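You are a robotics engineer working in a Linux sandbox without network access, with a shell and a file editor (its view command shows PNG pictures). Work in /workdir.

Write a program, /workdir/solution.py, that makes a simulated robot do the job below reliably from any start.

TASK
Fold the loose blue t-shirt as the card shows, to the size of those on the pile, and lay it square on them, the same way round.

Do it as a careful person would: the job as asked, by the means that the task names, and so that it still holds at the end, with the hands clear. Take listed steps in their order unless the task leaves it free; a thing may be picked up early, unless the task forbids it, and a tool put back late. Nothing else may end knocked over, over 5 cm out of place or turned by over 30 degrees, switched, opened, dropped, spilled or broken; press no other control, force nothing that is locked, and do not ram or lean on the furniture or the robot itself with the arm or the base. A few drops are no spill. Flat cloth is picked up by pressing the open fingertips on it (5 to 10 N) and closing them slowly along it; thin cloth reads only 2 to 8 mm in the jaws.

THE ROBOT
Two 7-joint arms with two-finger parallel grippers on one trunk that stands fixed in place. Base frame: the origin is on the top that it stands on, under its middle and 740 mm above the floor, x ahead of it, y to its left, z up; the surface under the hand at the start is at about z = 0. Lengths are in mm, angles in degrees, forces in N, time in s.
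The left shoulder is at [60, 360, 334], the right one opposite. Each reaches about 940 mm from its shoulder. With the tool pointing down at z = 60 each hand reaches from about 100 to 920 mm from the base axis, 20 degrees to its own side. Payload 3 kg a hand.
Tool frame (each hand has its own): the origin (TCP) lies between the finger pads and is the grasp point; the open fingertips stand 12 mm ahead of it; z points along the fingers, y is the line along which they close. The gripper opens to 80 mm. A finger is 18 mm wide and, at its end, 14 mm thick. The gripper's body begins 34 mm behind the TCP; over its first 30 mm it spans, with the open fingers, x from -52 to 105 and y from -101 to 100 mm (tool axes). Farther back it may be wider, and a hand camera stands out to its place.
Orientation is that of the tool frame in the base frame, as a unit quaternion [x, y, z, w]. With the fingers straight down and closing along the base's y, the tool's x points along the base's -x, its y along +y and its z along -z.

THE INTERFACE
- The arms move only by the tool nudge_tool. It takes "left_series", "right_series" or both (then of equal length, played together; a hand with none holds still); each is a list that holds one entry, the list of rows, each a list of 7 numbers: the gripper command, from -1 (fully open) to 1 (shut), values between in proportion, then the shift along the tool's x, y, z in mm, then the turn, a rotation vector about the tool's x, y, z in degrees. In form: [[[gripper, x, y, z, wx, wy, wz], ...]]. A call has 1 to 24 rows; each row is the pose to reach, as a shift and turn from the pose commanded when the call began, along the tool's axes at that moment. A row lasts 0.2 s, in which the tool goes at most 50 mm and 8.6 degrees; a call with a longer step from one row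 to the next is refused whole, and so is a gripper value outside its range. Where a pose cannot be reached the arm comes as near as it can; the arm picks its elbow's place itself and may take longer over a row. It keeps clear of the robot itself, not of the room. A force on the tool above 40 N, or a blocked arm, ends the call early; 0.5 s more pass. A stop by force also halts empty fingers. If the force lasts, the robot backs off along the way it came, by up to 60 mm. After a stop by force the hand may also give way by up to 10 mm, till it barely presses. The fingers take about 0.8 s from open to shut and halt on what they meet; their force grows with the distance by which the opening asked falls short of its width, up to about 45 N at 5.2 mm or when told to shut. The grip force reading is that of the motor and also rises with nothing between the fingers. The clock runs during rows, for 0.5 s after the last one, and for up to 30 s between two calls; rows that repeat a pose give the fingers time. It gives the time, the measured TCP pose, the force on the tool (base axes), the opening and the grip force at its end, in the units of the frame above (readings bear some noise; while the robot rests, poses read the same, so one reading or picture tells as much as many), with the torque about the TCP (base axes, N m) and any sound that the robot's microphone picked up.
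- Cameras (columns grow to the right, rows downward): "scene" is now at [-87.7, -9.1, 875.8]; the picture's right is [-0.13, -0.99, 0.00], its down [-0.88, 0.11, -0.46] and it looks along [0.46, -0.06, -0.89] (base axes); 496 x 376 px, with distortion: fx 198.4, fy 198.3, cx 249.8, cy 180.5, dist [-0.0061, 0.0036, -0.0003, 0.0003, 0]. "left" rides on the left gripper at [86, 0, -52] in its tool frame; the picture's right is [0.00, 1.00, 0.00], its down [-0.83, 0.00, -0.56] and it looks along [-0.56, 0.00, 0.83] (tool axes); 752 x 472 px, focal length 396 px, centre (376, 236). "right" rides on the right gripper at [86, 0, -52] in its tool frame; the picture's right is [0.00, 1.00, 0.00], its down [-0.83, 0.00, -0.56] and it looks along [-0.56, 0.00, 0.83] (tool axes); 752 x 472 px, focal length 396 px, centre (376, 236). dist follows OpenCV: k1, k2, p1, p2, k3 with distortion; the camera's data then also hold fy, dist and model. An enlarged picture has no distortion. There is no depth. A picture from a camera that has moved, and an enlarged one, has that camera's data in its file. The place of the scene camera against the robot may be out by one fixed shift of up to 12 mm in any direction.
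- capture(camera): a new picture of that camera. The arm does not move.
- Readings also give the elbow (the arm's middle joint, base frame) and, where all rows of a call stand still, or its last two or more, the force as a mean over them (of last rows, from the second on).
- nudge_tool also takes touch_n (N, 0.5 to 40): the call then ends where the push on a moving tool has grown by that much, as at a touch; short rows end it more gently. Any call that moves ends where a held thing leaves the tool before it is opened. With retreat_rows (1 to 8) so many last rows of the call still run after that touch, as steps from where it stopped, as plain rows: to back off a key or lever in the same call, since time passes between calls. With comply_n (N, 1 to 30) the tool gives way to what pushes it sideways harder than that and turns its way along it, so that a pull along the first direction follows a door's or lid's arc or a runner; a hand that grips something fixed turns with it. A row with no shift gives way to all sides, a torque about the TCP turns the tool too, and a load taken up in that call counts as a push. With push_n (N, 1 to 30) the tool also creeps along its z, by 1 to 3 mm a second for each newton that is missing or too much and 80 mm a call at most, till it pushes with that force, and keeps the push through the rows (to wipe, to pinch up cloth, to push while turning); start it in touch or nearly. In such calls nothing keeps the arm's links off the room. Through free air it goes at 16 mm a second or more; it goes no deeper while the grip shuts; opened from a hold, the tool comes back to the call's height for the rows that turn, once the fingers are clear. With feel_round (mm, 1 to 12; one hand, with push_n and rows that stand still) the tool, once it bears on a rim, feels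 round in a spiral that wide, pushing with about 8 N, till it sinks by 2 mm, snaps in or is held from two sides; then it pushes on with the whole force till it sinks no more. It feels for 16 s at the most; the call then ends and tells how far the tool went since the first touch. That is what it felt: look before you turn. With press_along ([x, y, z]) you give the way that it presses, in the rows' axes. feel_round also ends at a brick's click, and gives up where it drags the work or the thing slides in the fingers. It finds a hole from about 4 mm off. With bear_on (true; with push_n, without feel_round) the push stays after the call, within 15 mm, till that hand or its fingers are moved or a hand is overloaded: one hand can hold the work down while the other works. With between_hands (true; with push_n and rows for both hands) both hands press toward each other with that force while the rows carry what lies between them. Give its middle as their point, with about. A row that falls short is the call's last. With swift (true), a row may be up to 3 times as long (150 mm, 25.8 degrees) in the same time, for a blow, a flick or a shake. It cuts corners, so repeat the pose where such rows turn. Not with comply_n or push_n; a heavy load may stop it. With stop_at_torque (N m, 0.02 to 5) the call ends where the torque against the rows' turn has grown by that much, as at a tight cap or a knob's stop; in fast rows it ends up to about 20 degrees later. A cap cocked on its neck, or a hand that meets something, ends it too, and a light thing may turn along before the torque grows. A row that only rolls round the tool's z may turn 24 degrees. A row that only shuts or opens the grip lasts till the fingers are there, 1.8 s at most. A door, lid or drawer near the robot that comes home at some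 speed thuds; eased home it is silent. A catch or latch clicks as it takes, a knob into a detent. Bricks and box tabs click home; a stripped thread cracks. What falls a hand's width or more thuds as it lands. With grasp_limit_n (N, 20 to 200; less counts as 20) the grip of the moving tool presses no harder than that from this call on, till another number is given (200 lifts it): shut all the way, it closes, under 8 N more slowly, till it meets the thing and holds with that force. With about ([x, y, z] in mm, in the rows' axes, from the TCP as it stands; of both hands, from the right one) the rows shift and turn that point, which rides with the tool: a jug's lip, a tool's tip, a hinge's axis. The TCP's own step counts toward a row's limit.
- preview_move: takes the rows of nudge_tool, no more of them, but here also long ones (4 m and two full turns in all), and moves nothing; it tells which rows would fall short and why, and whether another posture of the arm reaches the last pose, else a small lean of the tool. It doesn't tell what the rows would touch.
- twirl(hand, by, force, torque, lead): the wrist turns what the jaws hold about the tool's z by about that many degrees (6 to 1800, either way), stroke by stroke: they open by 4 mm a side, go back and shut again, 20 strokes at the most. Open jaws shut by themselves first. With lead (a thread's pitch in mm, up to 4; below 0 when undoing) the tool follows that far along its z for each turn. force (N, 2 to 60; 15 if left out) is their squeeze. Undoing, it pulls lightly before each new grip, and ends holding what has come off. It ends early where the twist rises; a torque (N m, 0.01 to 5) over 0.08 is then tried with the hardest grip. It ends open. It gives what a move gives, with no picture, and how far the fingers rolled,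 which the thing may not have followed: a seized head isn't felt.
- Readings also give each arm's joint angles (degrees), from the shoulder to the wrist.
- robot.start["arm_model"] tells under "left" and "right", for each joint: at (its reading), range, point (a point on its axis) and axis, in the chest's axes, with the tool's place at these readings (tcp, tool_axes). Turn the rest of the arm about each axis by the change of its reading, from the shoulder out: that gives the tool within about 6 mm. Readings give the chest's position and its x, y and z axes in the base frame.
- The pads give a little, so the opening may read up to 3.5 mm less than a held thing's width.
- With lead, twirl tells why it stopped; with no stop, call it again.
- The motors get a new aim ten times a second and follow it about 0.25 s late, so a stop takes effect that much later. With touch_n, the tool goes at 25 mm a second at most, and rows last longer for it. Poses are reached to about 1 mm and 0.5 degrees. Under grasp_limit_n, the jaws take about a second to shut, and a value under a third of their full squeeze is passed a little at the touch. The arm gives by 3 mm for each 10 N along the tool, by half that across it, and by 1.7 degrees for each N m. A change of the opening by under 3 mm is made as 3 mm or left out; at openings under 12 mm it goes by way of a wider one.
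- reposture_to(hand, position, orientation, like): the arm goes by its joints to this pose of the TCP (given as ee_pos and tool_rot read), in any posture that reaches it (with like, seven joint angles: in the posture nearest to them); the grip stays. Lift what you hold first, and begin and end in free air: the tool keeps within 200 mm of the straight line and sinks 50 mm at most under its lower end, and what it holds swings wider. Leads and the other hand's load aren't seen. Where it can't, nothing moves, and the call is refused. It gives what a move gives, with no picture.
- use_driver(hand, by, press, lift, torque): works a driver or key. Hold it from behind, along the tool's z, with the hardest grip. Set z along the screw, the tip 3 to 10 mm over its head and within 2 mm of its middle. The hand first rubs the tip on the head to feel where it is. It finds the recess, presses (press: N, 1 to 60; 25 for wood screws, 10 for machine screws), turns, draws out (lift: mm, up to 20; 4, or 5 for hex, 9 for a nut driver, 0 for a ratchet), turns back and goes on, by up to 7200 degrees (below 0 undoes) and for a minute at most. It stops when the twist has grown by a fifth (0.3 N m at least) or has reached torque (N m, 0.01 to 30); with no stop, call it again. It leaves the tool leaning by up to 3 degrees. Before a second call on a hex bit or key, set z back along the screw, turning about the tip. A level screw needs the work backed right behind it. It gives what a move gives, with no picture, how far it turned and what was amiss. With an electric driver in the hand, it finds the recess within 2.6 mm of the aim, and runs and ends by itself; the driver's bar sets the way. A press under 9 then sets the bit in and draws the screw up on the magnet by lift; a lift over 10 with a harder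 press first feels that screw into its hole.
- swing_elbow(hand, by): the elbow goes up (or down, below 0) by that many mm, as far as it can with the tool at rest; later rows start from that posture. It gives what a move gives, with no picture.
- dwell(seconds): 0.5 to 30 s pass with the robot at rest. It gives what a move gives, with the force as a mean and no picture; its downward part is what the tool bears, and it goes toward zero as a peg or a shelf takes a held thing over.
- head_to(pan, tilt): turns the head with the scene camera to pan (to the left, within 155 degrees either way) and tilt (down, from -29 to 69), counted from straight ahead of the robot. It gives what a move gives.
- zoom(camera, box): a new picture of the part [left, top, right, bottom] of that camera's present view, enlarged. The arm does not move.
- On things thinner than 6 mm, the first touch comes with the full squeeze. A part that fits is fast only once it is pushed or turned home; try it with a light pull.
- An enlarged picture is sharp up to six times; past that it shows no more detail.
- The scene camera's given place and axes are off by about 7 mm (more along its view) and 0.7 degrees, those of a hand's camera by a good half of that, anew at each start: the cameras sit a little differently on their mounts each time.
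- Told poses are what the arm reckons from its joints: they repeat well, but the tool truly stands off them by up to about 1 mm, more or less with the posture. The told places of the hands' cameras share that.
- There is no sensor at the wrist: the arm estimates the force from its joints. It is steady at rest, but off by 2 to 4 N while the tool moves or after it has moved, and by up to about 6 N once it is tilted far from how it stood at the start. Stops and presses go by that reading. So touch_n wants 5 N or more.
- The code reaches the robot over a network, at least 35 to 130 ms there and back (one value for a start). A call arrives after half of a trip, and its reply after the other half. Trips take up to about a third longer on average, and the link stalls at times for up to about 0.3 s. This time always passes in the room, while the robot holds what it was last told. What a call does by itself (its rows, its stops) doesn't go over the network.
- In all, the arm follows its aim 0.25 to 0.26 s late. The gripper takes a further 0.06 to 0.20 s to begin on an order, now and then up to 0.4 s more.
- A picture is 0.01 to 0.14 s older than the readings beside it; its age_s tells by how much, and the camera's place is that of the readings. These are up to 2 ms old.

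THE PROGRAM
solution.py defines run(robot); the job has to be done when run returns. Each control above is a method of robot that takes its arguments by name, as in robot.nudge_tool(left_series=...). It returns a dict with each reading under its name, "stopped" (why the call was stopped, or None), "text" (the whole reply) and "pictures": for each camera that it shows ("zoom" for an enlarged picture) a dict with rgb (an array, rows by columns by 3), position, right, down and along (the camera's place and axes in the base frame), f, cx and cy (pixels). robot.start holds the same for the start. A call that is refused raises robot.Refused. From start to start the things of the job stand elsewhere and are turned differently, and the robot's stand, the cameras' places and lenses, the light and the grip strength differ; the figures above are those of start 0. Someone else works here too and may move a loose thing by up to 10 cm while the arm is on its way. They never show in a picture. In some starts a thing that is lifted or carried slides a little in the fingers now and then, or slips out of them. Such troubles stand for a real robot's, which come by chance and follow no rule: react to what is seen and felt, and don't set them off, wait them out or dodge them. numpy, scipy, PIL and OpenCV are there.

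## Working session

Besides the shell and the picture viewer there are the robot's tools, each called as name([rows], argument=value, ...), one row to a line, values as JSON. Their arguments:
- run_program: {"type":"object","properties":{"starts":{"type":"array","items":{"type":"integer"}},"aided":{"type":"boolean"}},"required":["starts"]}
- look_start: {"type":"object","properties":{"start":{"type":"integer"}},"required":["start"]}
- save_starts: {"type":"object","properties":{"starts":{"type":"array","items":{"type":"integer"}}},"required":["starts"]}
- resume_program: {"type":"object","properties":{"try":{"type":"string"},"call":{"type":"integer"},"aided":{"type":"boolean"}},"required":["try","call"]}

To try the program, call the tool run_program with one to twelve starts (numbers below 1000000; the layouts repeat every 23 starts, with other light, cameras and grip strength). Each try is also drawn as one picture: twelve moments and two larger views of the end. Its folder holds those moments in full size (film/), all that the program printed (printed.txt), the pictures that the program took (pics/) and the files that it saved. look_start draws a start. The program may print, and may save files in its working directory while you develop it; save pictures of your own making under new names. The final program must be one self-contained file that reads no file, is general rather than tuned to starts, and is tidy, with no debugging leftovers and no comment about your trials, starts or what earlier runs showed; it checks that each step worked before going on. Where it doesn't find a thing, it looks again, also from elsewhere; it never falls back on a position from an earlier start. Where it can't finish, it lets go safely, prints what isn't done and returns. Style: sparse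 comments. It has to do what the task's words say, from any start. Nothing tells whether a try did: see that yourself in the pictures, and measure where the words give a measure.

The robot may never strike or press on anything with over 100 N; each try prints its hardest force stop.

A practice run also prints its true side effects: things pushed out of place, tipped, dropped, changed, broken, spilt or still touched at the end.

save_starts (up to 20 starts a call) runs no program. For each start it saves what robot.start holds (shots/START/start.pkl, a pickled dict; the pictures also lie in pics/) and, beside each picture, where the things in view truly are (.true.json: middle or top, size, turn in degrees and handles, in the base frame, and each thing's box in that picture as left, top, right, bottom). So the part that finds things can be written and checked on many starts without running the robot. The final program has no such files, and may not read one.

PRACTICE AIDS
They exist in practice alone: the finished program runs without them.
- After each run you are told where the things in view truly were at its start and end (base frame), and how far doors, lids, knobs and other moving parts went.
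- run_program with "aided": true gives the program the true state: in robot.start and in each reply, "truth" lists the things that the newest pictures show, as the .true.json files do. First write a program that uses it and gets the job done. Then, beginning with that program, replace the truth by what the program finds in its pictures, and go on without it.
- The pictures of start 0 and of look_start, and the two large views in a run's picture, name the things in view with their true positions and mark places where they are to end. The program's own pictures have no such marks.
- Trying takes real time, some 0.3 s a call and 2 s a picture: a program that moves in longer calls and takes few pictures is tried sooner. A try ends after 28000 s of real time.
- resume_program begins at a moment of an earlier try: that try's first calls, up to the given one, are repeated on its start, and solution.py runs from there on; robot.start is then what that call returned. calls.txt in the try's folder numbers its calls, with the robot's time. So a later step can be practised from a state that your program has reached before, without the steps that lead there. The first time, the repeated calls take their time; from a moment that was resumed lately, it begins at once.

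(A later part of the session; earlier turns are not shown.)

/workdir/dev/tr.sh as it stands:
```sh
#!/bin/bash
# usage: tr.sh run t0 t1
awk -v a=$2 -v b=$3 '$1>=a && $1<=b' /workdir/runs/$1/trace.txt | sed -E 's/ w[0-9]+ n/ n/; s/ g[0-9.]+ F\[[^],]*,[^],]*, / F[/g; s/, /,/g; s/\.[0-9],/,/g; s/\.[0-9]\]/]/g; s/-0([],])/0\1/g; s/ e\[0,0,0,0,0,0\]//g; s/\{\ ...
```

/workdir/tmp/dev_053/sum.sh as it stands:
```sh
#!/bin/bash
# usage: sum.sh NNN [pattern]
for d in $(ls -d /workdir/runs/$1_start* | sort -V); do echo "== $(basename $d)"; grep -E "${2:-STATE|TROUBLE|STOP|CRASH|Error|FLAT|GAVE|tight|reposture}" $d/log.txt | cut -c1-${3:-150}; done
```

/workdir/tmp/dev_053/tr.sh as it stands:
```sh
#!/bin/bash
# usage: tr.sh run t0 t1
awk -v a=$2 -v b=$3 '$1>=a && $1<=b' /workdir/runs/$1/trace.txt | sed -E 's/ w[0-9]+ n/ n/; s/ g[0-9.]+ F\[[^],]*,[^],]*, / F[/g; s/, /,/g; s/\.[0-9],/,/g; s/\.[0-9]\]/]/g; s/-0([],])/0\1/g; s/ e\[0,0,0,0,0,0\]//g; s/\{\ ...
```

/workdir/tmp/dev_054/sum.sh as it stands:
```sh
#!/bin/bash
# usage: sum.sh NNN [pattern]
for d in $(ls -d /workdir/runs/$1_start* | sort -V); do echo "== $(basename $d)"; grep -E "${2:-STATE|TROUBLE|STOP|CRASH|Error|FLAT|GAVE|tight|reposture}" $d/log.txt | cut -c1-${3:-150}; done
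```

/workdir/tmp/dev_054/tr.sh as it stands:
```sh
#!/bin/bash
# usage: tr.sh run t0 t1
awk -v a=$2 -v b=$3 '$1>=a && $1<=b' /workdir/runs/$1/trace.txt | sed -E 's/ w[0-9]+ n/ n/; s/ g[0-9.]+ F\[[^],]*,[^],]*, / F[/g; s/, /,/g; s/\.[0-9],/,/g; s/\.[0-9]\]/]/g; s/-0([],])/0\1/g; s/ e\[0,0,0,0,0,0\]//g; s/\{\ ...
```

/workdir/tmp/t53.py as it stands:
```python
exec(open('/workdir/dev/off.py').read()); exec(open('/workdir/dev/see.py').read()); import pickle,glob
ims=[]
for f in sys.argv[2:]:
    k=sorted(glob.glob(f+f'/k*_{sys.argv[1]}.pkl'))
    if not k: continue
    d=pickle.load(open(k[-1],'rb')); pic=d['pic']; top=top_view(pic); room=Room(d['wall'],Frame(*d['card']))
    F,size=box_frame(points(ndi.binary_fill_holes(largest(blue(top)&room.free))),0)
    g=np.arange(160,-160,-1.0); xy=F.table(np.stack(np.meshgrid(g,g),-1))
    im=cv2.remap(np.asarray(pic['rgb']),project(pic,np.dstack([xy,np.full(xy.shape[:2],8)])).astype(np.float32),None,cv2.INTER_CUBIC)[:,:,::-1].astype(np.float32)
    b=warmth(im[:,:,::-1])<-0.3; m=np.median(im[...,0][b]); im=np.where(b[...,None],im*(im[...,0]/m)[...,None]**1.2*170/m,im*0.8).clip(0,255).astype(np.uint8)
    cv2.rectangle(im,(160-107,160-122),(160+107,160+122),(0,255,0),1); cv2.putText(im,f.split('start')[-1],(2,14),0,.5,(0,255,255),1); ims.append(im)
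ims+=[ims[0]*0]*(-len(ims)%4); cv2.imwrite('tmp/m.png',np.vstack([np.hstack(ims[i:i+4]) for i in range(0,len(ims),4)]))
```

run_program(starts=[93,96,97,99,100,105,107,108,109,112,113,114], aided=true)

```text
start 93: the program ran to its end; ended at 629 s after 369 calls; force stops 0; side effects: none; picture: runs/062_start93/film.png
truly, at the start (base frame, mm): blue t-shirt middle [180.0, -105.0, 26.0], its own corners (two of the hem, then the upper outer ends) [[121.0, -112.0, 6.0], [159.0, -74.0, 2.0], [181.0, -140.0, 1.0], [219.0, 36.0, 7.0]], the middle of its top edge [229.0, -79.0, 2.0], 20% lying open; folded blue t-shirt middle [181.0, -579.0, 52.0], turned -71.0 degrees; folded blue t-shirt middle [192.0, -576.0, 31.0], turned -70.0 degrees; folding card middle [557.0, -654.0, 133.0], turned -104.0 degrees
truly, at the end (base frame, mm): blue t-shirt middle [161.0, -584.0, 75.0], its own corners (two of the hem, then the upper outer ends) [[280.0, -510.0, 78.0], [301.0, -591.0, 73.0], [114.0, -678.0, 71.0], [97.0, -533.0, 71.0]], the middle of its top edge [263.0, -548.0, 69.0], 29% lying open; folded blue t-shirt middle [181.0, -579.0, 52.0], turned -71.0 degrees
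Done: the shirt lies folded and square on the pile.

start 96: the program ran to its end; ended at 315 s after 189 calls; force stops 0; side effects: none; picture: runs/062_start96/film.png
truly, at the start (base frame, mm): blue t-shirt middle [244.0, -152.0, 26.0], its own corners (two of the hem, then the upper outer ends) [[192.0, -182.0, 6.0], [212.0, -132.0, 2.0], [258.0, -184.0, 1.0], [223.0, -8.0, 7.0]], the middle of its top edge [278.0, -109.0, 2.0], 21% lying open; folding card middle [510.0, -578.0, 133.0], turned -101.0 degrees; folded blue t-shirt middle [178.0, -621.0, 52.0], turned -86.0 degrees
truly, at the end (base frame, mm): blue t-shirt middle [159.0, -635.0, 74.0], its own corners (two of the hem, then the upper outer ends) [[297.0, -590.0, 74.0], [288.0, -672.0, 72.0], [135.0, -714.0, 71.0], [108.0, -564.0, 71.0]], the middle of its top edge [257.0, -617.0, 69.0], 30% lying open; folded blue t-shirt middle [177.0, -621.0, 52.0], turned -86.0 degrees
Done: the shirt lies folded and square on the pile.

start 97: the program ran to its end; ended at 281 s after 165 calls; force stops 0; side effects: none; picture: runs/062_start97/film.png
truly, at the start (base frame, mm): blue t-shirt middle [238.0, -140.0, 26.0], its own corners (two of the hem, then the upper outer ends) [[182.0, -161.0, 6.0], [211.0, -115.0, 2.0], [247.0, -174.0, 1.0], [243.0, 6.0, 7.0]], the middle of its top edge [280.0, -104.0, 2.0], 20% lying open; folding card middle [504.0, -673.0, 133.0], turned -81.0 degrees; folded blue t-shirt middle [164.0, -570.0, 52.0], turned -72.0 degrees; folded blue t-shirt middle [175.0, -566.0, 31.0], turned -71.0 degrees
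truly, at the end (base frame, mm): blue t-shirt middle [150.0, -569.0, 75.0], its own corners (two of the hem, then the upper outer ends) [[263.0, -497.0, 75.0], [283.0, -559.0, 73.0], [127.0, -637.0, 70.0], [78.0, -519.0, 72.0]], the middle of its top edge [257.0, -537.0, 68.0], 28% lying open; folded blue t-shirt middle [164.0, -570.0, 52.0], turned -72.0 degrees
Done: the shirt lies folded and square on the pile.

start 99: the program ran to its end; ended at 259 s after 147 calls; force stops 0; side effects: none; picture: runs/062_start99/film.png
truly, at the start (base frame, mm): blue t-shirt middle [217.0, -97.0, 26.0], its own corners (two of the hem, then the upper outer ends) [[157.0, -95.0, 6.0], [201.0, -64.0, 2.0], [212.0, -132.0, 1.0], [277.0, 36.0, 7.0]], the middle of its top edge [269.0, -79.0, 2.0], 20% lying open; folding card middle [457.0, -596.0, 133.0], turned -72.0 degrees
truly, at the end (base frame, mm): blue t-shirt middle [84.0, -570.0, 75.0], its own corners (two of the hem, then the upper outer ends) [[203.0, -492.0, 72.0], [229.0, -579.0, 79.0], [41.0, -618.0, 76.0], [13.0, -504.0, 72.0]], the middle of its top edge [179.0, -559.0, 68.0], 28% lying open; folded blue t-shirt middle [101.0, -572.0, 52.0], turned -77.0 degrees
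Done: the shirt lies folded and square on the pile.

start 100: the program ran to its end; ended at 587 s after 317 calls; force stops 0; side effects: none; picture: runs/062_start100/film.png
truly, at the start (base frame, mm): blue t-shirt middle [191.0, -125.0, 26.0], its own corners (two of the hem, then the upper outer ends) [[132.0, -132.0, 6.0], [170.0, -94.0, 2.0], [192.0, -160.0, 1.0], [229.0, 16.0, 7.0]], the middle of its top edge [240.0, -99.0, 2.0], 20% lying open; folding card middle [576.0, -477.0, 133.0], turned -101.0 degrees; folded blue t-shirt middle [156.0, -581.0, 52.0], turned -111.0 degrees
truly, at the end (base frame, mm): blue t-shirt middle [138.0, -578.0, 76.0], its own corners (two of the hem, then the upper outer ends) [[280.0, -595.0, 78.0], [230.0, -688.0, 72.0], [88.0, -623.0, 79.0], [118.0, -475.0, 74.0]], the middle of its top edge [232.0, -627.0, 69.0], 28% lying open; folded blue t-shirt middle [156.0, -581.0, 52.0], turned -112.0 degrees
Done: the shirt lies folded and square on the pile.

start 105: the program ran to its end; ended at 308 s after 180 calls; force stops 0; side effects: none; picture: runs/062_start105/film.png
truly, at the start (base frame, mm): blue t-shirt middle [163.0, -51.0, 26.0], its own corners (two of the hem, then the upper outer ends) [[119.0, -91.0, 6.0], [128.0, -38.0, 2.0], [184.0, -79.0, 1.0], [113.0, 86.0, 7.0]], the middle of its top edge [188.0, -1.0, 2.0], 20% lying open; folding card middle [488.0, -672.0, 133.0], turned -98.0 degrees; folded blue t-shirt middle [99.0, -588.0, 52.0], turned -80.0 degrees
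truly, at the end (base frame, mm): blue t-shirt middle [88.0, -590.0, 75.0], its own corners (two of the hem, then the upper outer ends) [[199.0, -525.0, 77.0], [221.0, -592.0, 73.0], [73.0, -654.0, 72.0], [34.0, -551.0, 71.0]], the middle of its top edge [195.0, -551.0, 71.0], 27% lying open; folded blue t-shirt middle [100.0, -588.0, 52.0], turned -80.0 degrees
Done: the shirt lies folded and square on the pile.

start 107: the program ran to its end; ended at 281 s after 161 calls; force stops 0; side effects: none; picture: runs/062_start107/film.png
truly, at the start (base frame, mm): blue t-shirt middle [178.0, -96.0, 26.0], its own corners (two of the hem, then the upper outer ends) [[120.0, -112.0, 6.0], [152.0, -69.0, 2.0], [183.0, -131.0, 1.0], [195.0, 49.0, 7.0]], the middle of its top edge [222.0, -64.0, 2.0], 20% lying open; folding card middle [440.0, -700.0, 133.0], turned -107.0 degrees; folded blue t-shirt middle [104.0, -620.0, 52.0], turned -81.0 degrees
truly, at the end (base frame, mm): blue t-shirt middle [86.0, -628.0, 74.0], its own corners (two of the hem, then the upper outer ends) [[215.0, -574.0, 74.0], [219.0, -637.0, 76.0], [52.0, -692.0, 74.0], [21.0, -539.0, 76.0]], the middle of its top edge [192.0, -616.0, 68.0], 29% lying open; folded blue t-shirt middle [104.0, -620.0, 52.0], turned -81.0 degrees
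Done: the shirt lies folded and square on the pile.

start 108: the program ran to its end; ended at 306 s after 182 calls; force stops 0; side effects: none; picture: runs/062_start108/film.png
truly, at the start (base frame, mm): blue t-shirt middle [197.0, -96.0, 26.0], its own corners (two of the hem, then the upper outer ends) [[145.0, -126.0, 6.0], [165.0, -76.0, 2.0], [211.0, -128.0, 1.0], [176.0, 48.0, 7.0]], the middle of its top edge [231.0, -53.0, 2.0], 20% lying open; folding card middle [513.0, -591.0, 133.0], turned -95.0 degrees
truly, at the end (base frame, mm): blue t-shirt middle [93.0, -584.0, 75.0], its own corners (two of the hem, then the upper outer ends) [[229.0, -554.0, 73.0], [223.0, -628.0, 77.0], [64.0, -641.0, 72.0], [43.0, -520.0, 71.0]], the middle of its top edge [194.0, -592.0, 68.0], 28% lying open; folded blue t-shirt middle [111.0, -585.0, 52.0], turned -88.0 degrees
Done: the shirt lies folded and square on the pile.

start 109: the program ran to its end; ended at 711 s after 392 calls; force stops 2, the hardest at 40 N; side effects: none; picture: runs/062_start109/film.png
truly, at the start (base frame, mm): blue t-shirt middle [189.0, -130.0, 26.0], its own corners (two of the hem, then the upper outer ends) [[144.0, -169.0, 6.0], [154.0, -117.0, 2.0], [209.0, -159.0, 1.0], [141.0, 8.0, 7.0]], the middle of its top edge [215.0, -81.0, 2.0], 20% lying open; folding card middle [566.0, -611.0, 133.0], turned -79.0 degrees; folded blue t-shirt middle [145.0, -617.0, 52.0], turned -97.0 degrees
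truly, at the end (base frame, mm): blue t-shirt middle [132.0, -627.0, 75.0], its own corners (two of the hem, then the upper outer ends) [[271.0, -603.0, 73.0], [255.0, -689.0, 78.0], [103.0, -663.0, 70.0], [90.0, -553.0, 71.0]], the middle of its top edge [235.0, -647.0, 68.0], 28% lying open; folded blue t-shirt middle [145.0, -617.0, 52.0], turned -97.0 degrees
Done: the shirt lies folded and square on the pile.

start 112: the program ran to its end; ended at 733 s after 385 calls; force stops 0; side effects: none; picture: runs/062_start112/film.png
truly, at the start (base frame, mm): blue t-shirt middle [128.0, -94.0, 26.0], its own corners (two of the hem, then the upper outer ends) [[70.0, -106.0, 6.0], [104.0, -65.0, 2.0], [132.0, -128.0, 1.0], [154.0, 50.0, 7.0]], the middle of its top edge [175.0, -63.0, 2.0], 20% lying open; folding card middle [499.0, -607.0, 133.0], turned -106.0 degrees; folded blue t-shirt middle [167.0, -591.0, 52.0], turned -93.0 degrees
truly, at the end (base frame, mm): blue t-shirt middle [157.0, -599.0, 75.0], its own corners (two of the hem, then the upper outer ends) [[295.0, -564.0, 77.0], [281.0, -631.0, 74.0], [120.0, -660.0, 75.0], [121.0, -519.0, 75.0]], the middle of its top edge [255.0, -604.0, 68.0], 28% lying open; folded blue t-shirt middle [167.0, -591.0, 52.0], turned -93.0 degrees
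Done: the shirt lies folded and square on the pile.

start 113: the program ran to its end; ended at 258 s after 146 calls; force stops 0; side effects: none; picture: runs/062_start113/film.png
truly, at the start (base frame, mm): blue t-shirt middle [200.0, -131.0, 26.0], its own corners (two of the hem, then the upper outer ends) [[151.0, -164.0, 6.0], [167.0, -113.0, 2.0], [216.0, -162.0, 1.0], [171.0, 12.0, 7.0]], the middle of its top edge [232.0, -86.0, 2.0], 20% lying open; folding card middle [569.0, -498.0, 133.0], turned -81.0 degrees; folded blue t-shirt middle [159.0, -588.0, 52.0], turned -108.0 degrees; folded blue t-shirt middle [167.0, -598.0, 31.0], turned -107.0 degrees
truly, at the end (base frame, mm): blue t-shirt middle [143.0, -594.0, 76.0], its own corners (two of the hem, then the upper outer ends) [[292.0, -588.0, 66.0], [254.0, -669.0, 77.0], [92.0, -621.0, 81.0], [111.0, -511.0, 72.0]], the middle of its top edge [230.0, -639.0, 72.0], 28% lying open; folded blue t-shirt middle [159.0, -589.0, 52.0], turned -108.0 degrees
Done: the shirt lies folded and square on the pile.

start 114: the program ran to its end; ended at 282 s after 161 calls; force stops 0; side effects: none; picture: runs/062_start114/film.png
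truly, at the start (base frame, mm): blue t-shirt middle [166.0, -121.0, 26.0], its own corners (two of the hem, then the upper outer ends) [[106.0, -120.0, 6.0], [149.0, -88.0, 2.0], [162.0, -156.0, 1.0], [223.0, 13.0, 7.0]], the middle of its top edge [218.0, -102.0, 2.0], 20% lying open; folding card middle [612.0, -715.0, 133.0], turned -91.0 degrees; folded blue t-shirt middle [258.0, -662.0, 52.0], turned -81.0 degrees; folded blue t-shirt middle [270.0, -656.0, 31.0], turned -80.0 degrees; folded blue t-shirt middle [264.0, -652.0, 10.0], turned -82.0 degrees
truly, at the end (base frame, mm): blue t-shirt middle [244.0, -673.0, 74.0], its own corners (two of the hem, then the upper outer ends) [[367.0, -612.0, 72.0], [373.0, -687.0, 76.0], [206.0, -729.0, 73.0], [277.0, -708.0, 82.0]], the middle of its top edge [351.0, -666.0, 71.0], 28% lying open
Done: the shirt lies folded and square on the pile.
```

```bash
cd /workdir; dev/sum.sh 062 "TROUBLE|STOP|CRASH|Error|GAVE|SHORT|REFUSED|PACK|LANDED|END|TUG|ROUND|FETCH" 190; for d in runs/062_start*; do echo $(basename $d) $(grep -c STATE $d/log.txt) $(cat $d/printed.txt | tail -1); done; Z=1 python dev/ends.py 4 tow0 runs/062_start*
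```

```text
== 062_start93
PACK [209.2, 237.6] 0.96 True
   END [[-101, -112], [-75, 117], [129, 96], [88, -134]] top 103.0 [([181.0, -579.0, 52.0], 19.0)]
259.0 LANDED [8.8, -10.2] 6.15 [218.6, 242.7] 21.83 [-102.0, -140.0] [128.0, 116.0] 21.0 0.95
TUG [124.5, 91.6] [-8.3, 18.6] 11.62
   END [[-96, -110], [-72, 117], [126, 96], [92, -133]] top 101.0 [([181.0, -579.0, 52.0], 19.0)]
278.3 LANDED [8.9, -9.3] 6.12 [229.4, 240.3] 21.79 [-100.0, -138.0] [128.0, 116.0] 21.0 0.91
TUG [121.8, 94.4] [-8.7, 18.3] 11.45
   END [[-89, -108], [-70, 117], [112, 113], [106, -119]] top 101.0 [([181.0, -579.0, 52.0], 19.0)]
298.2 LANDED [13.0, -2.1] 2.49 [226.2, 238.1] 18.17 [-100.0, -124.0] [128.0, 116.0] 21.0 0.93
298.2 ROUND FAILED the shirt does not lie square on the pile
   END [[-89, -108], [-70, 117], [112, 113], [106, -119]] top 101.0 [([181.0, -579.0, 52.0], 19.0)]
FETCH [103.6, -693.5] [-26.6, -6.0] 15.66
PACK [218.0, 240.0] 0.95 True
   END [[-105, -113], [-94, 115], [111, 112], [96, -121]] top 103.0 [([181.0, -579.0, 52.0], 19.0)]
628.9 LANDED [7.3, -5.2] 1.74 [226.7, 243.3] 10.89 [-108.0, -128.0] [122.0, 116.0] 15.0 0.94
== 062_start96
PACK [216.0, 240.0] 0.94 True
   END [[-115, 115], [86, 131], [90, -101], [-106, -114]] top 103.0 [([178.0, -621.0, 52.0], 4.0)]
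290.8 LANDED [-11.6, 3.7] -5.19 [226.7, 243.7] 22.52 [-130.0, -124.0] [96.0, 130.0] 23.0 0.93
TUG [87.8, -102.4] [-5.6, -19.8] 9.5
   END [[-109, -117], [-112, 116], [94, 124], [82, -122]] top 96.0 [([177.0, -621.0, 52.0], 4.0)]
315.0 LANDED [-5.0, -3.0] -0.0 [230.0, 250.0] 5.0 [-120.0, -128.0] [110.0, 122.0] 13.0 0.92
== 062_start97
PACK [218.0, 240.0] 0.94 True
   END [[-101, -117], [-90, 114], [114, 102], [95, -123]] top 96.0 [([164.0, -570.0, 52.0], 18.0)]
260.2 LANDED [6.8, -7.1] 3.01 [213.0, 241.8] 13.02 [-102.0, -124.0] [116.0, 118.0] 9.0 0.95
TUG [111.0, 101.2] [-4.7, 8.7] 7.85
   END [[-96, -113], [-90, 115], [110, 104], [101, -116]] top 95.0 [([164.0, -570.0, 52.0], 18.0)]
281.2 LANDED [8.1, -3.4] 1.45 [217.5, 239.0] 11.07 [-100.0, -122.0] [118.0, 118.0] 11.0 0.94
== 062_start99
PACK [213.0, 243.8] 0.92 True
   END [[-89, -124], [-74, 123], [117, 115], [97, -119]] top 103.0 [([101.0, -572.0, 52.0], 13.0)]
258.5 LANDED [8.0, -3.0] -0.0 [216.0, 250.0] 8.0 [-100.0, -128.0] [116.0, 122.0] 9.0 0.93
== 062_start100
  REFUSED reposture left [310, 120, 230] [-135, 26] t["refused"])
326.5 SHORT left [289.6, 98.3, 77.7, -98.1, 16.6, 0.2] aim [619.8, 154.3, 32.0, -28.4, 18.0, 0.0] [-27.2, -95.2, 101.5, 163.9, 118.2, 97.1, -108.3]  arm can: row 5 (row 5: the arm would meet
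326.5 SHORT right [321.4, -61.3, 79.5, 113.7, 16.0, -0.1] aim [645.5, -7.7, 32.0, 45.6, 18.0, 0.0] [53.8, 8.8, -1.8, 154.4, 58.6, 16.8, -118.2] 
326.5 TROUBLE a move fell short
PACK [204.0, 393.3] 0.93 False
338.4 ROUND FAILED the last fold did not come out neat
PACK [213.1, 240.5] 0.92 True
   END [[-107, 113], [86, 125], [94, -108], [-97, -119]] top 108.0 [([156.0, -581.0, 52.0], -22.0)]
586.6 LANDED [1.0, -3.0] 0.0 [214.0, 246.0] 3.0 [-106.0, -126.0] [108.0, 120.0] 4.0 0.95
== 062_start105
PACK [208.5, 231.1] 0.93 True
   END [[-103, -107], [-82, 114], [116, 99], [86, -118]] top 109.0 [([99.0, -588.0, 52.0], 10.0)]
249.5 LANDED [4.2, -7.3] 5.19 [214.6, 233.9] 16.82 [-110.0, -128.0] [114.0, 114.0] 8.0 0.95
TUG [76.0, -124.3] [14.5, 4.1] 12.02
   END [[-99, -110], [-82, 114], [116, 98], [88, -123]] top 100.0 [([99.0, -588.0, 52.0], 10.0)]
278.5 LANDED [8.2, -9.4] 3.05 [217.7, 236.0] 14.85 [-104.0, -130.0] [118.0, 112.0] 11.0 0.94
TUG [-78.4, 109.6] [-4.6, 13.9] 11.41
   END [[-106, -96], [-79, 120], [116, 102], [81, -120]] top 100.0 [([100.0, -588.0, 52.0], 10.0)]
307.8 LANDED [2.3, -2.2] 6.65 [210.3, 234.5] 16.4 [-110.0, -126.0] [116.0, 120.0] 9.0 0.96
== 062_start107
PACK [218.2, 243.3] 0.92 True
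   END [[-104, -122], [-100, 115], [103, 106], [83, -125]] top 99.0 [([104.0, -620.0, 52.0], 9.0)]
258.6 LANDED [2.0, -8.8] 2.39 [221.2, 242.7] 13.06 [-110.0, -128.0] [114.0, 116.0] 7.0 0.93
TUG [97.6, 102.4] [-3.3, 9.9] 4.78
   END [[-100, -119], [-100, 115], [98, 109], [86, -122]] top 100.0 [([104.0, -620.0, 52.0], 9.0)]
281.3 LANDED [4.4, -6.0] 1.55 [220.4, 242.7] 8.75 [-108.0, -126.0] [116.0, 116.0] 9.0 0.93
== 062_start108
PACK [211.3, 241.6] 0.93 True
   END [[-97, -116], [-69, 115], [120, 100], [95, -125]] top 104.0 [([110.0, -585.0, 52.0], 2.0)]
258.0 LANDED [6.4, -7.9] 4.09 [215.0, 244.2] 15.3 [-104.0, -130.0] [118.0, 116.0] 11.0 0.94
TUG [112.9, 99.5] [-6.9, 13.2] 8.0
   END [[-90, -113], [-68, 118], [108, 105], [103, -115]] top 104.0 [([111.0, -585.0, 52.0], 2.0)]
284.1 LANDED [9.5, -1.7] 1.33 [214.6, 242.5] 12.22 [-98.0, -122.0] [118.0, 120.0] 11.0 0.94
TUG [-89.6, -110.1] [-1.2, -6.8] 7.53
   END [[-91, -116], [-74, 115], [108, 104], [101, -116]] top 105.0 [([111.0, -585.0, 52.0], 2.0)]
305.9 LANDED [4.0, -5.0] -0.0 [220.0, 242.0] 5.0 [-106.0, -126.0] [114.0, 116.0] 7.0 0.93
== 062_start109
PACK [206.5, 244.1] 0.93 True
244.1 STOP stopped in row 15 (right hand): the force on the tool passed its limit at 40 N (the readings are from after the stop); t
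244.1 SHORT right [309.6, -402.3, 109.4, -9.4, -23.8, 0.5] aim [185.6, -653.2, 153.1, -26.5, -9.0, 0.0] [-33.1, -9.3, 25.1, 166.2, 6.3, 46.3, -5.0] 
244.1 ROUND FAILED a move fell short
   END [[172, 115], [330, 288], [480, 148], [310, -14]] top 39.0 [([145.0, -617.0, 52.0], -7.0)]
FETCH [246.4, -463.2] [-52.6, -36.0] 18.86
260.4 STOP stopped in row 1 (right hand): the force on the tool passed its limit at 40 N (the readings are from after the stop); th
   END [[172, 115], [330, 288], [480, 148], [309, -14]] top 39.0 [([145.0, -617.0, 52.0], -7.0)]
FETCH [365.8, -421.2] [37.4, -12.0] 12.8
402.3 SHORT left [498.9, -19.9, 504.6, -54.2, -29.4, 0.0] aim [643.5, -230.7, 150.2, -178.7, -36.0, 0.0] [43.3, 41.2, 0.9, 28.8, -8.4, 138.8, -15.0] s far as the arm can: row 7 (row 7: the a
402.3 TROUBLE a move fell short
409.4 SHORT left [495.5, -14.9, 509.8, -51.6, -29.7, -0.2] aim [642.9, -231.3, 150.2, -178.7, -36.0, 0.0] [43.3, 41.9, -1.0, 26.5, -5.8, 140.9, -12.7]  far as the arm can: row 7 (row 7: the 
409.4 TROUBLE a move fell short
PACK [213.4, 236.8] 0.94 True
   END [[-98, 120], [110, 118], [85, -117], [-106, -110]] top 103.0 [([145.0, -617.0, 52.0], -7.0)]
710.9 LANDED [-4.0, 0.0] -0.0 [220.0, 240.0] 4.0 [-114.0, -120.0] [106.0, 120.0] 7.0 0.94
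== 062_start112
PACK [229.8, 239.5] 0.9 True
228.7 ROUND FAILED the last fold did not come out neat
384.1 TROUBLE the cloth is out of reach
388.0 TROUBLE the cloth is out of reach
PACK [220.0, 238.0] 0.9 True
   END [[-92, 125], [96, 124], [82, -107], [-101, -107]] top 105.0 [([167.0, -591.0, 52.0], -3.0)]
732.7 LANDED [-3.0, 3.0] -0.95 [228.2, 240.8] 4.96 [-118.0, -118.0] [110.0, 124.0] 11.0 0.91
== 062_start113
PACK [211.4, 240.7] 0.94 True
   END [[-92, 119], [104, 124], [84, -117], [-93, -122]] top 101.0 [([159.0, -589.0, 52.0], -18.0)]
258.3 LANDED [-4.3, -0.0] -0.94 [218.4, 246.6] 6.23 [-114.0, -124.0] [104.0, 124.0] 7.0 0.93
== 062_start114
PACK [209.5, 230.4] 0.95 True
   END [[-91, -119], [-108, 115], [95, 125], [97, -106]] top 97.0 [([258.0, -662.0, 52.0], 9.0)]
257.0 LANDED [-6.4, -1.2] -2.86 [217.2, 237.8] 12.31 [-116.0, -124.0] [100.0, 120.0] 9.0 0.94
TUG [93.6, -104.4] [-4.2, -8.2] 6.91
   END [[-91, -121], [-108, 115], [99, 119], [89, -114]] top 96.0 [([258.0, -662.0, 52.0], 9.0)]
282.2 LANDED [-3.5, -3.4] -2.25 [217.0, 238.9] 8.1 [-114.0, -124.0] [102.0, 116.0] 7.0 0.94
062_start100 11 Done: the shirt lies folded and square on the pile.
062_start105 4 Done: the shirt lies folded and square on the pile.
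062_start107 4 Done: the shirt lies folded and square on the pile.
062_start108 4 Done: the shirt lies folded and square on the pile.
062_start109 13 Done: the shirt lies folded and square on the pile.
062_start112 15 Done: the shirt lies folded and square on the pile.
062_start113 4 Done: the shirt lies folded and square on the pile.
062_start114 4 Done: the shirt lies folded and square on the pile.
062_start93 9 Done: the shirt lies folded and square on the pile.
062_start96 5 Done: the shirt lies folded and square on the pile.
062_start97 4 Done: the shirt lies folded and square on the pile.
062_start99 4 Done: the shirt lies folded and square on the pile.
```

View /workdir/tmp/m.png

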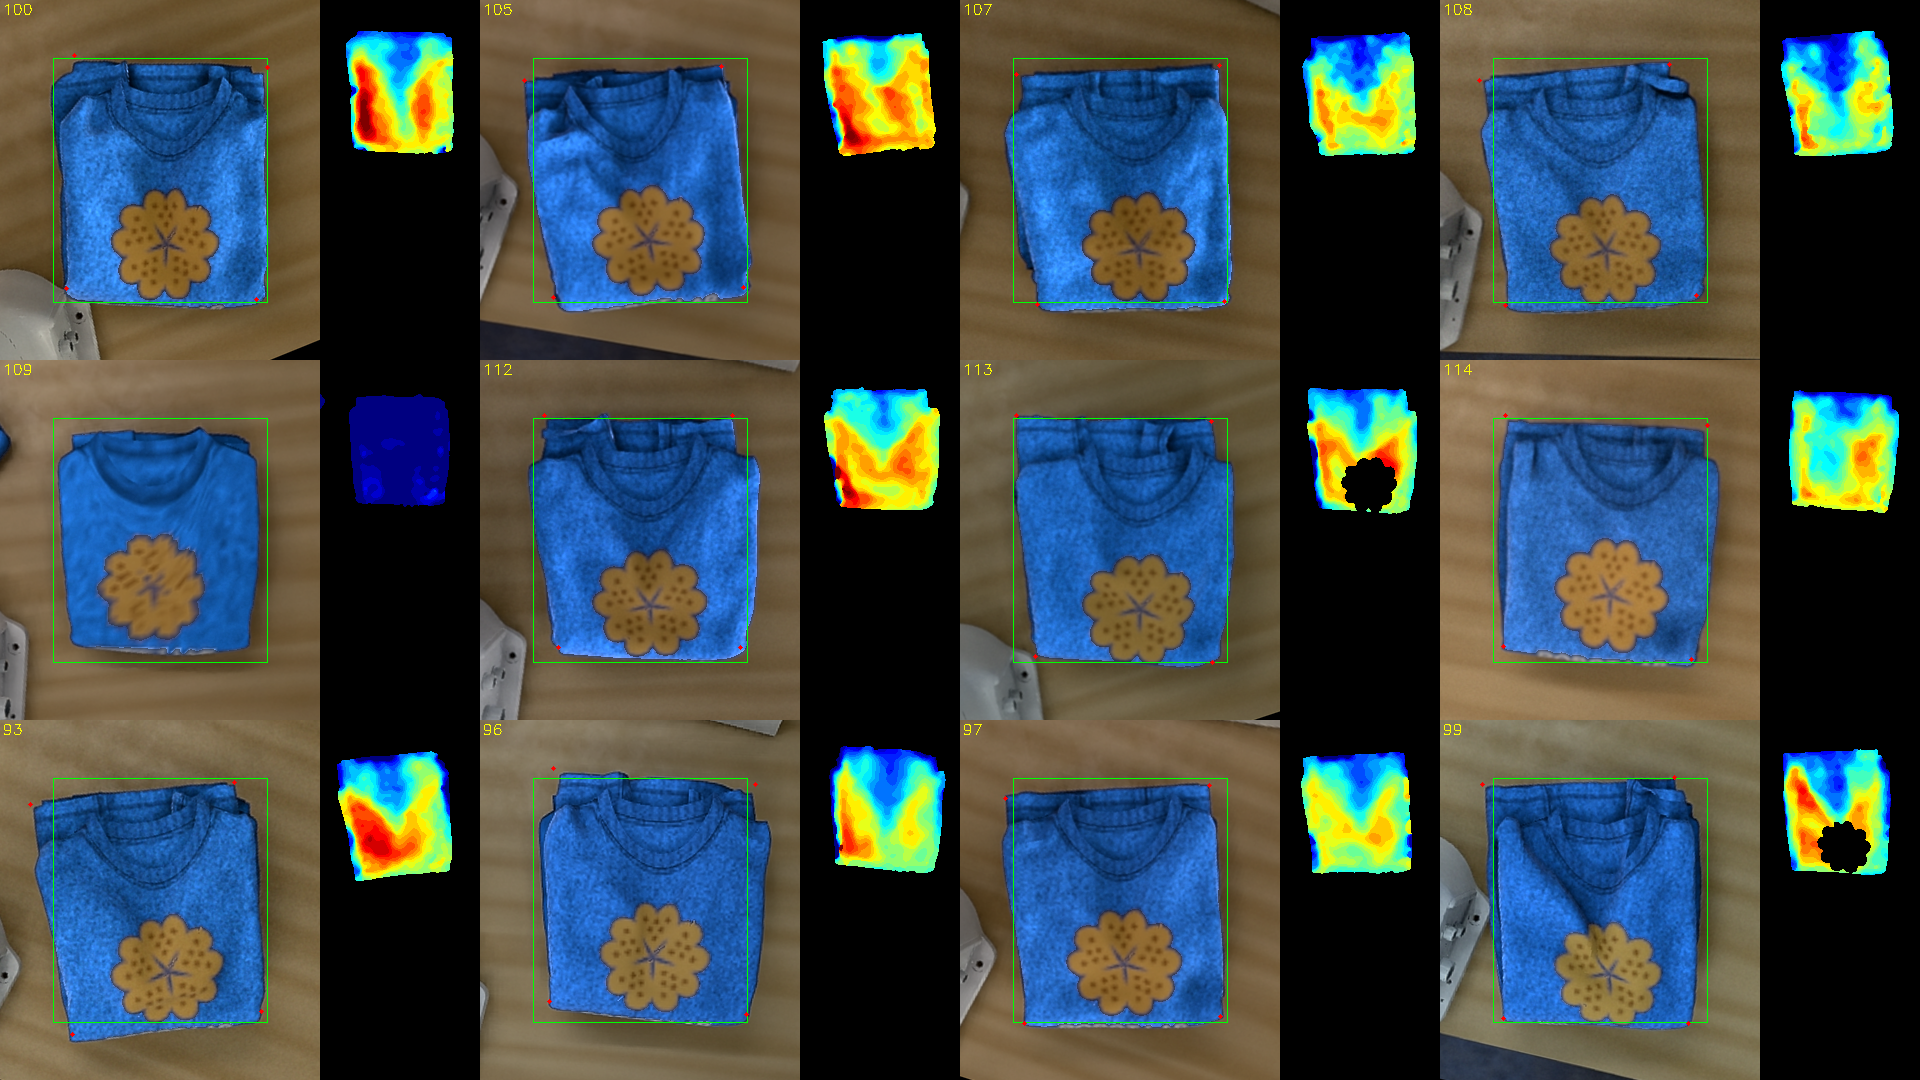

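```bash
cd /workdir; mkdir -p tmp/dev_062; cp dev/*.py tmp/dev_062/; dev/tr.sh 062_start109 232 262 | cut -c1-230; grep -A12 "^TOW" runs/062_start109/log.txt | head -20 | cut -c1-250; grep -E "^room" runs/062_start109/log.txt; echo; dev/tr.sh 062_start100 303 318 | cut -c1-300; grep -i -m3 "refus" runs/062_start100/calls.txt | cut -c1-400; grep -h "edges\|span.*\[" runs/062_start{112,107,97,96}/log.txt | cut -c1-170; python tmp/t53.py pack runs/062_start*
```

```text
233.8 repost right [330,-330,400] q[7,-54,-1,153,-1,81,52] None
236.6 n11 r [454,-94,105] e[-1,0,0,0,0,0] q[13,13,20,142,-10,26,88] w43.8 F[0]
237.7 n2 r [460,-96,38] e[0,-1,0,0,0,0] q[17,25,13,139,-18,18,93] w43.8 F[0]
239.2 n3 {'touch_n': 16} r [461,-95,20] e[1,0,4,0,0,0] q[19,28,11,138,-20,15,94] w43.6 F[8]
240.6 n2 r [462,-95,20] e[1,1,4,0,0,1] q[19,28,11,138,-19,15,94] w6.0 F[9]
244.1 n24 r [309,-402,109] e[124,251,-44,17,-15,0] q[-33,-9,25,166,6,46,-5] w5.6 F[-1]
244.9 n1 {'touch_n': 15} r [309,-402,109] q[-33,-9,25,166,6,46,-5] w5.6 F[-1]
246.1 n3 l [438,70,620] q[19,11,13,60,16,132,41] w39.6 F[0] | r [309,-402,159] e[0,0,0,0,0,1] q[-31,-20,23,165,9,58,-8] w39.6 F[0]
247.8 n6 r [309,-403,380] e[0,-1,0,0,0,0] q[-29,-41,16,145,6,98,-10] w79.6 F[0]
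249.6 n6 r [198,-564,479] e[-1,-1,0,0,0,0] q[-35,-44,-4,135,-19,110,-40] w79.6 F[0]
250.8 repost right [199,-563,480] q[-50,-44,7,135,-15,108,-48] None
252.1 n3 r [259,-624,479] e[1,0,0,0,0,0] q[-51,-29,8,125,-16,103,-46] w79.6 F[0]
253.0 repost right [259,-623,479] q[-58,-30,13,125,-14,102,-48] None
254.2 n3 r [198,-623,480] q[-58,-37,7,131,-17,102,-54] w79.6 F[0]
255.1 repost right [198,-623,480] q[-56,-37,6,131,-18,102,-53] None
259.3 n17 r [257,-454,63] q[-61,5,28,164,13,46,8] w39.6 F[1]
260.4 n1 r [257,-453,42] e[0,1,5,0,-1,0] q[-64,11,29,163,8,42,11] w39.6 F[1]
261.5 n3 r [257,-453,86] e[0,0,-1,0,1,0] q[-64,-1,32,165,16,52,6] w25.6 F[0]
TOW [565.9, -25.8] -1.85 [206.5, 244.1] [-73.6, -102.7] [36.6, -688.3] 789.16
244.1 STOP stopped in row 15 (right hand): the force on the tool passed its limit at 40 N (the readings are from after the stop); t
244.1 SHORT right [309.6, -402.3, 109.4, -9.4, -23.8, 0.5] aim [185.6, -653.2, 153.1, -26.5, -9.0, 0.0] [-33.1, -9.3, 25.1, 166.2, 6.3, 46.3, -5.0] 
244.1 ROUND FAILED a move fell short
   END [[172, 115], [330, 288], [480, 148], [310, -14]] top 39.0 [([145.0, -617.0, 52.0], -7.0)]
FETCH [246.4, -463.2] [-52.6, -36.0] 18.86
260.4 STOP stopped in row 1 (right hand): the force on the tool passed its limit at 40 N (the readings are from after the stop); th
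   END [[172, 115], [330, 288], [480, 148], [309, -14]] top 39.0 [([145.0, -617.0, 52.0], -7.0)]
FETCH [365.8, -421.2] [37.4, -12.0] 12.8
  pinch 279.7 {'right': ([358.0, -410.5, 21.9], 4.0, 7.0)}
  hem -37.56 [56.5, 166.1, 186.4] [-145.8, -231.0]
  hem 21.66 [76.9, 207.7, 223.4] [-254.1, -87.0]
  hem 149.41 [37.6, 172.6, 209.5] [-249.3, -95.5]
--
TOW [570.7, -36.4] -0.57 [213.4, 236.8] [-88.7, -98.9] [38.3, -703.6] 770.59
   END [[-98, 120], [110, 118], [85, -117], [-106, -110]] top 103.0 [([145.0, -617.0, 52.0], -7.0)]
710.9 LANDED [-4.0, 0.0] -0.0 [220.0, 240.0] 4.0 [-114.0, -120.0] [106.0, 120.0] 7.0 0.94
room 728.0 [432.7, -427.9] 11.69
room 728.0 [432.2, -427.2] 11.53
room 728.0 [431.9, -427.7] 11.59

305.5 n8 l [441,69,620] q[48,13,-24,58,22,134,36] w80.1 F[-1] | r [360,-420,430] q[19,-51,-21,144,-16,85,6] w80.1 F[0]
307.4 repost left [441,70,620] q[21,12,11,59,16,132,40] None
309.1 n4 l [300,150,539] q[22,-42,12,125,8,96,31] w80.1 F[0]
313.1 repost right [310,-119,229] q[40,-23,-6,160,30,52,-121] None
317.1 n17 l [240,91,104] q[39,-5,15,166,70,28,-138] w40.0 F[-1] | r [272,-72,104] q[50,1,-2,158,50,35,-141] w40.0 F[1]
  edges [100.0, 111.0] [89.4, 87.9, 91.5, 99.3, 107.3, 111.3] [190.7, 204.2, 213.0, 167.2, 165.2, 165.0] 480.85
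  edges [110.1, 97.7] [83.4, 83.9, 87.5, 93.3, 97.3, 99.4] [105.1, 104.3, 101.0, 103.2, 101.2, 99.0] 485.85
  span 168.91 [85.6, -82.8] [21.6, 35.2] 485.65 [[655.2, 80.5], [643.1, -88.0]] [666.7, 665.3]
  edges [100.0, 111.0] [93.0, 94.2, 93.0, 97.1, 103.0, 107.3] [189.5, 210.3, 219.5, 165.2, 163.0, 160.8] 481.57
  edges [103.8, 101.7] [87.0, 86.2, 87.0, 89.2, 91.3, 93.3] [103.3, 101.9, 97.5, 97.3, 97.2, 97.2] 485.52
  span 171.58 [86.2, -85.3] [30.6, 27.8] 485.08 [[652.9, 72.3], [662.3, -99.0]] [669.2, 662.8]
  edges [100.0, 111.0] [99.2, 97.1, 93.4, 98.1, 106.6, 109.2] [184.9, 209.2, 208.2, 171.2, 166.8, 164.0] 484.48
  edges [100.9, 99.8] [90.6, 90.6, 88.2, 92.1, 96.6, 96.8] [88.9, 91.5, 93.1, 100.2, 100.7, 99.5] 490.25
  span 149.12 [87.1, -76.9] [27.5, 40.2] 490.09 [[611.7, 73.8], [590.6, -89.3]] [611.7, 620.3]
  edges [100.0, 111.0] [91.7, 90.2, 86.8, 93.6, 102.5, 107.5] [186.2, 207.9, 205.4, 170.6, 167.7, 162.7] 487.85
  edges [107.8, 101.5] [87.8, 88.2, 86.6, 89.6, 96.5, 95.5] [98.4, 98.0, 101.2, 102.6, 103.7, 100.7] 491.75
  span 163.53 [83.6, -80.4] [28.8, 28.8] 490.04 [[645.4, 78.5], [645.2, -85.5]] [671.9, 672.1]
  edges [100.0, 111.0] [89.4, 90.9, 94.0, 101.0, 107.8, 112.3] [186.9, 201.4, 216.1, 165.2, 162.4, 159.5] 486.73
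  edges [107.1, 96.7] [85.4, 88.7, 90.0, 95.0, 97.9, 98.6] [106.9, 107.2, 102.1, 103.2, 104.4, 97.5] 488.19
  span 172.45 [85.3, -87.1] [28.7, 30.1] 486.89 [[649.7, 80.0], [655.0, -92.4]] [671.2, 664.8]
```

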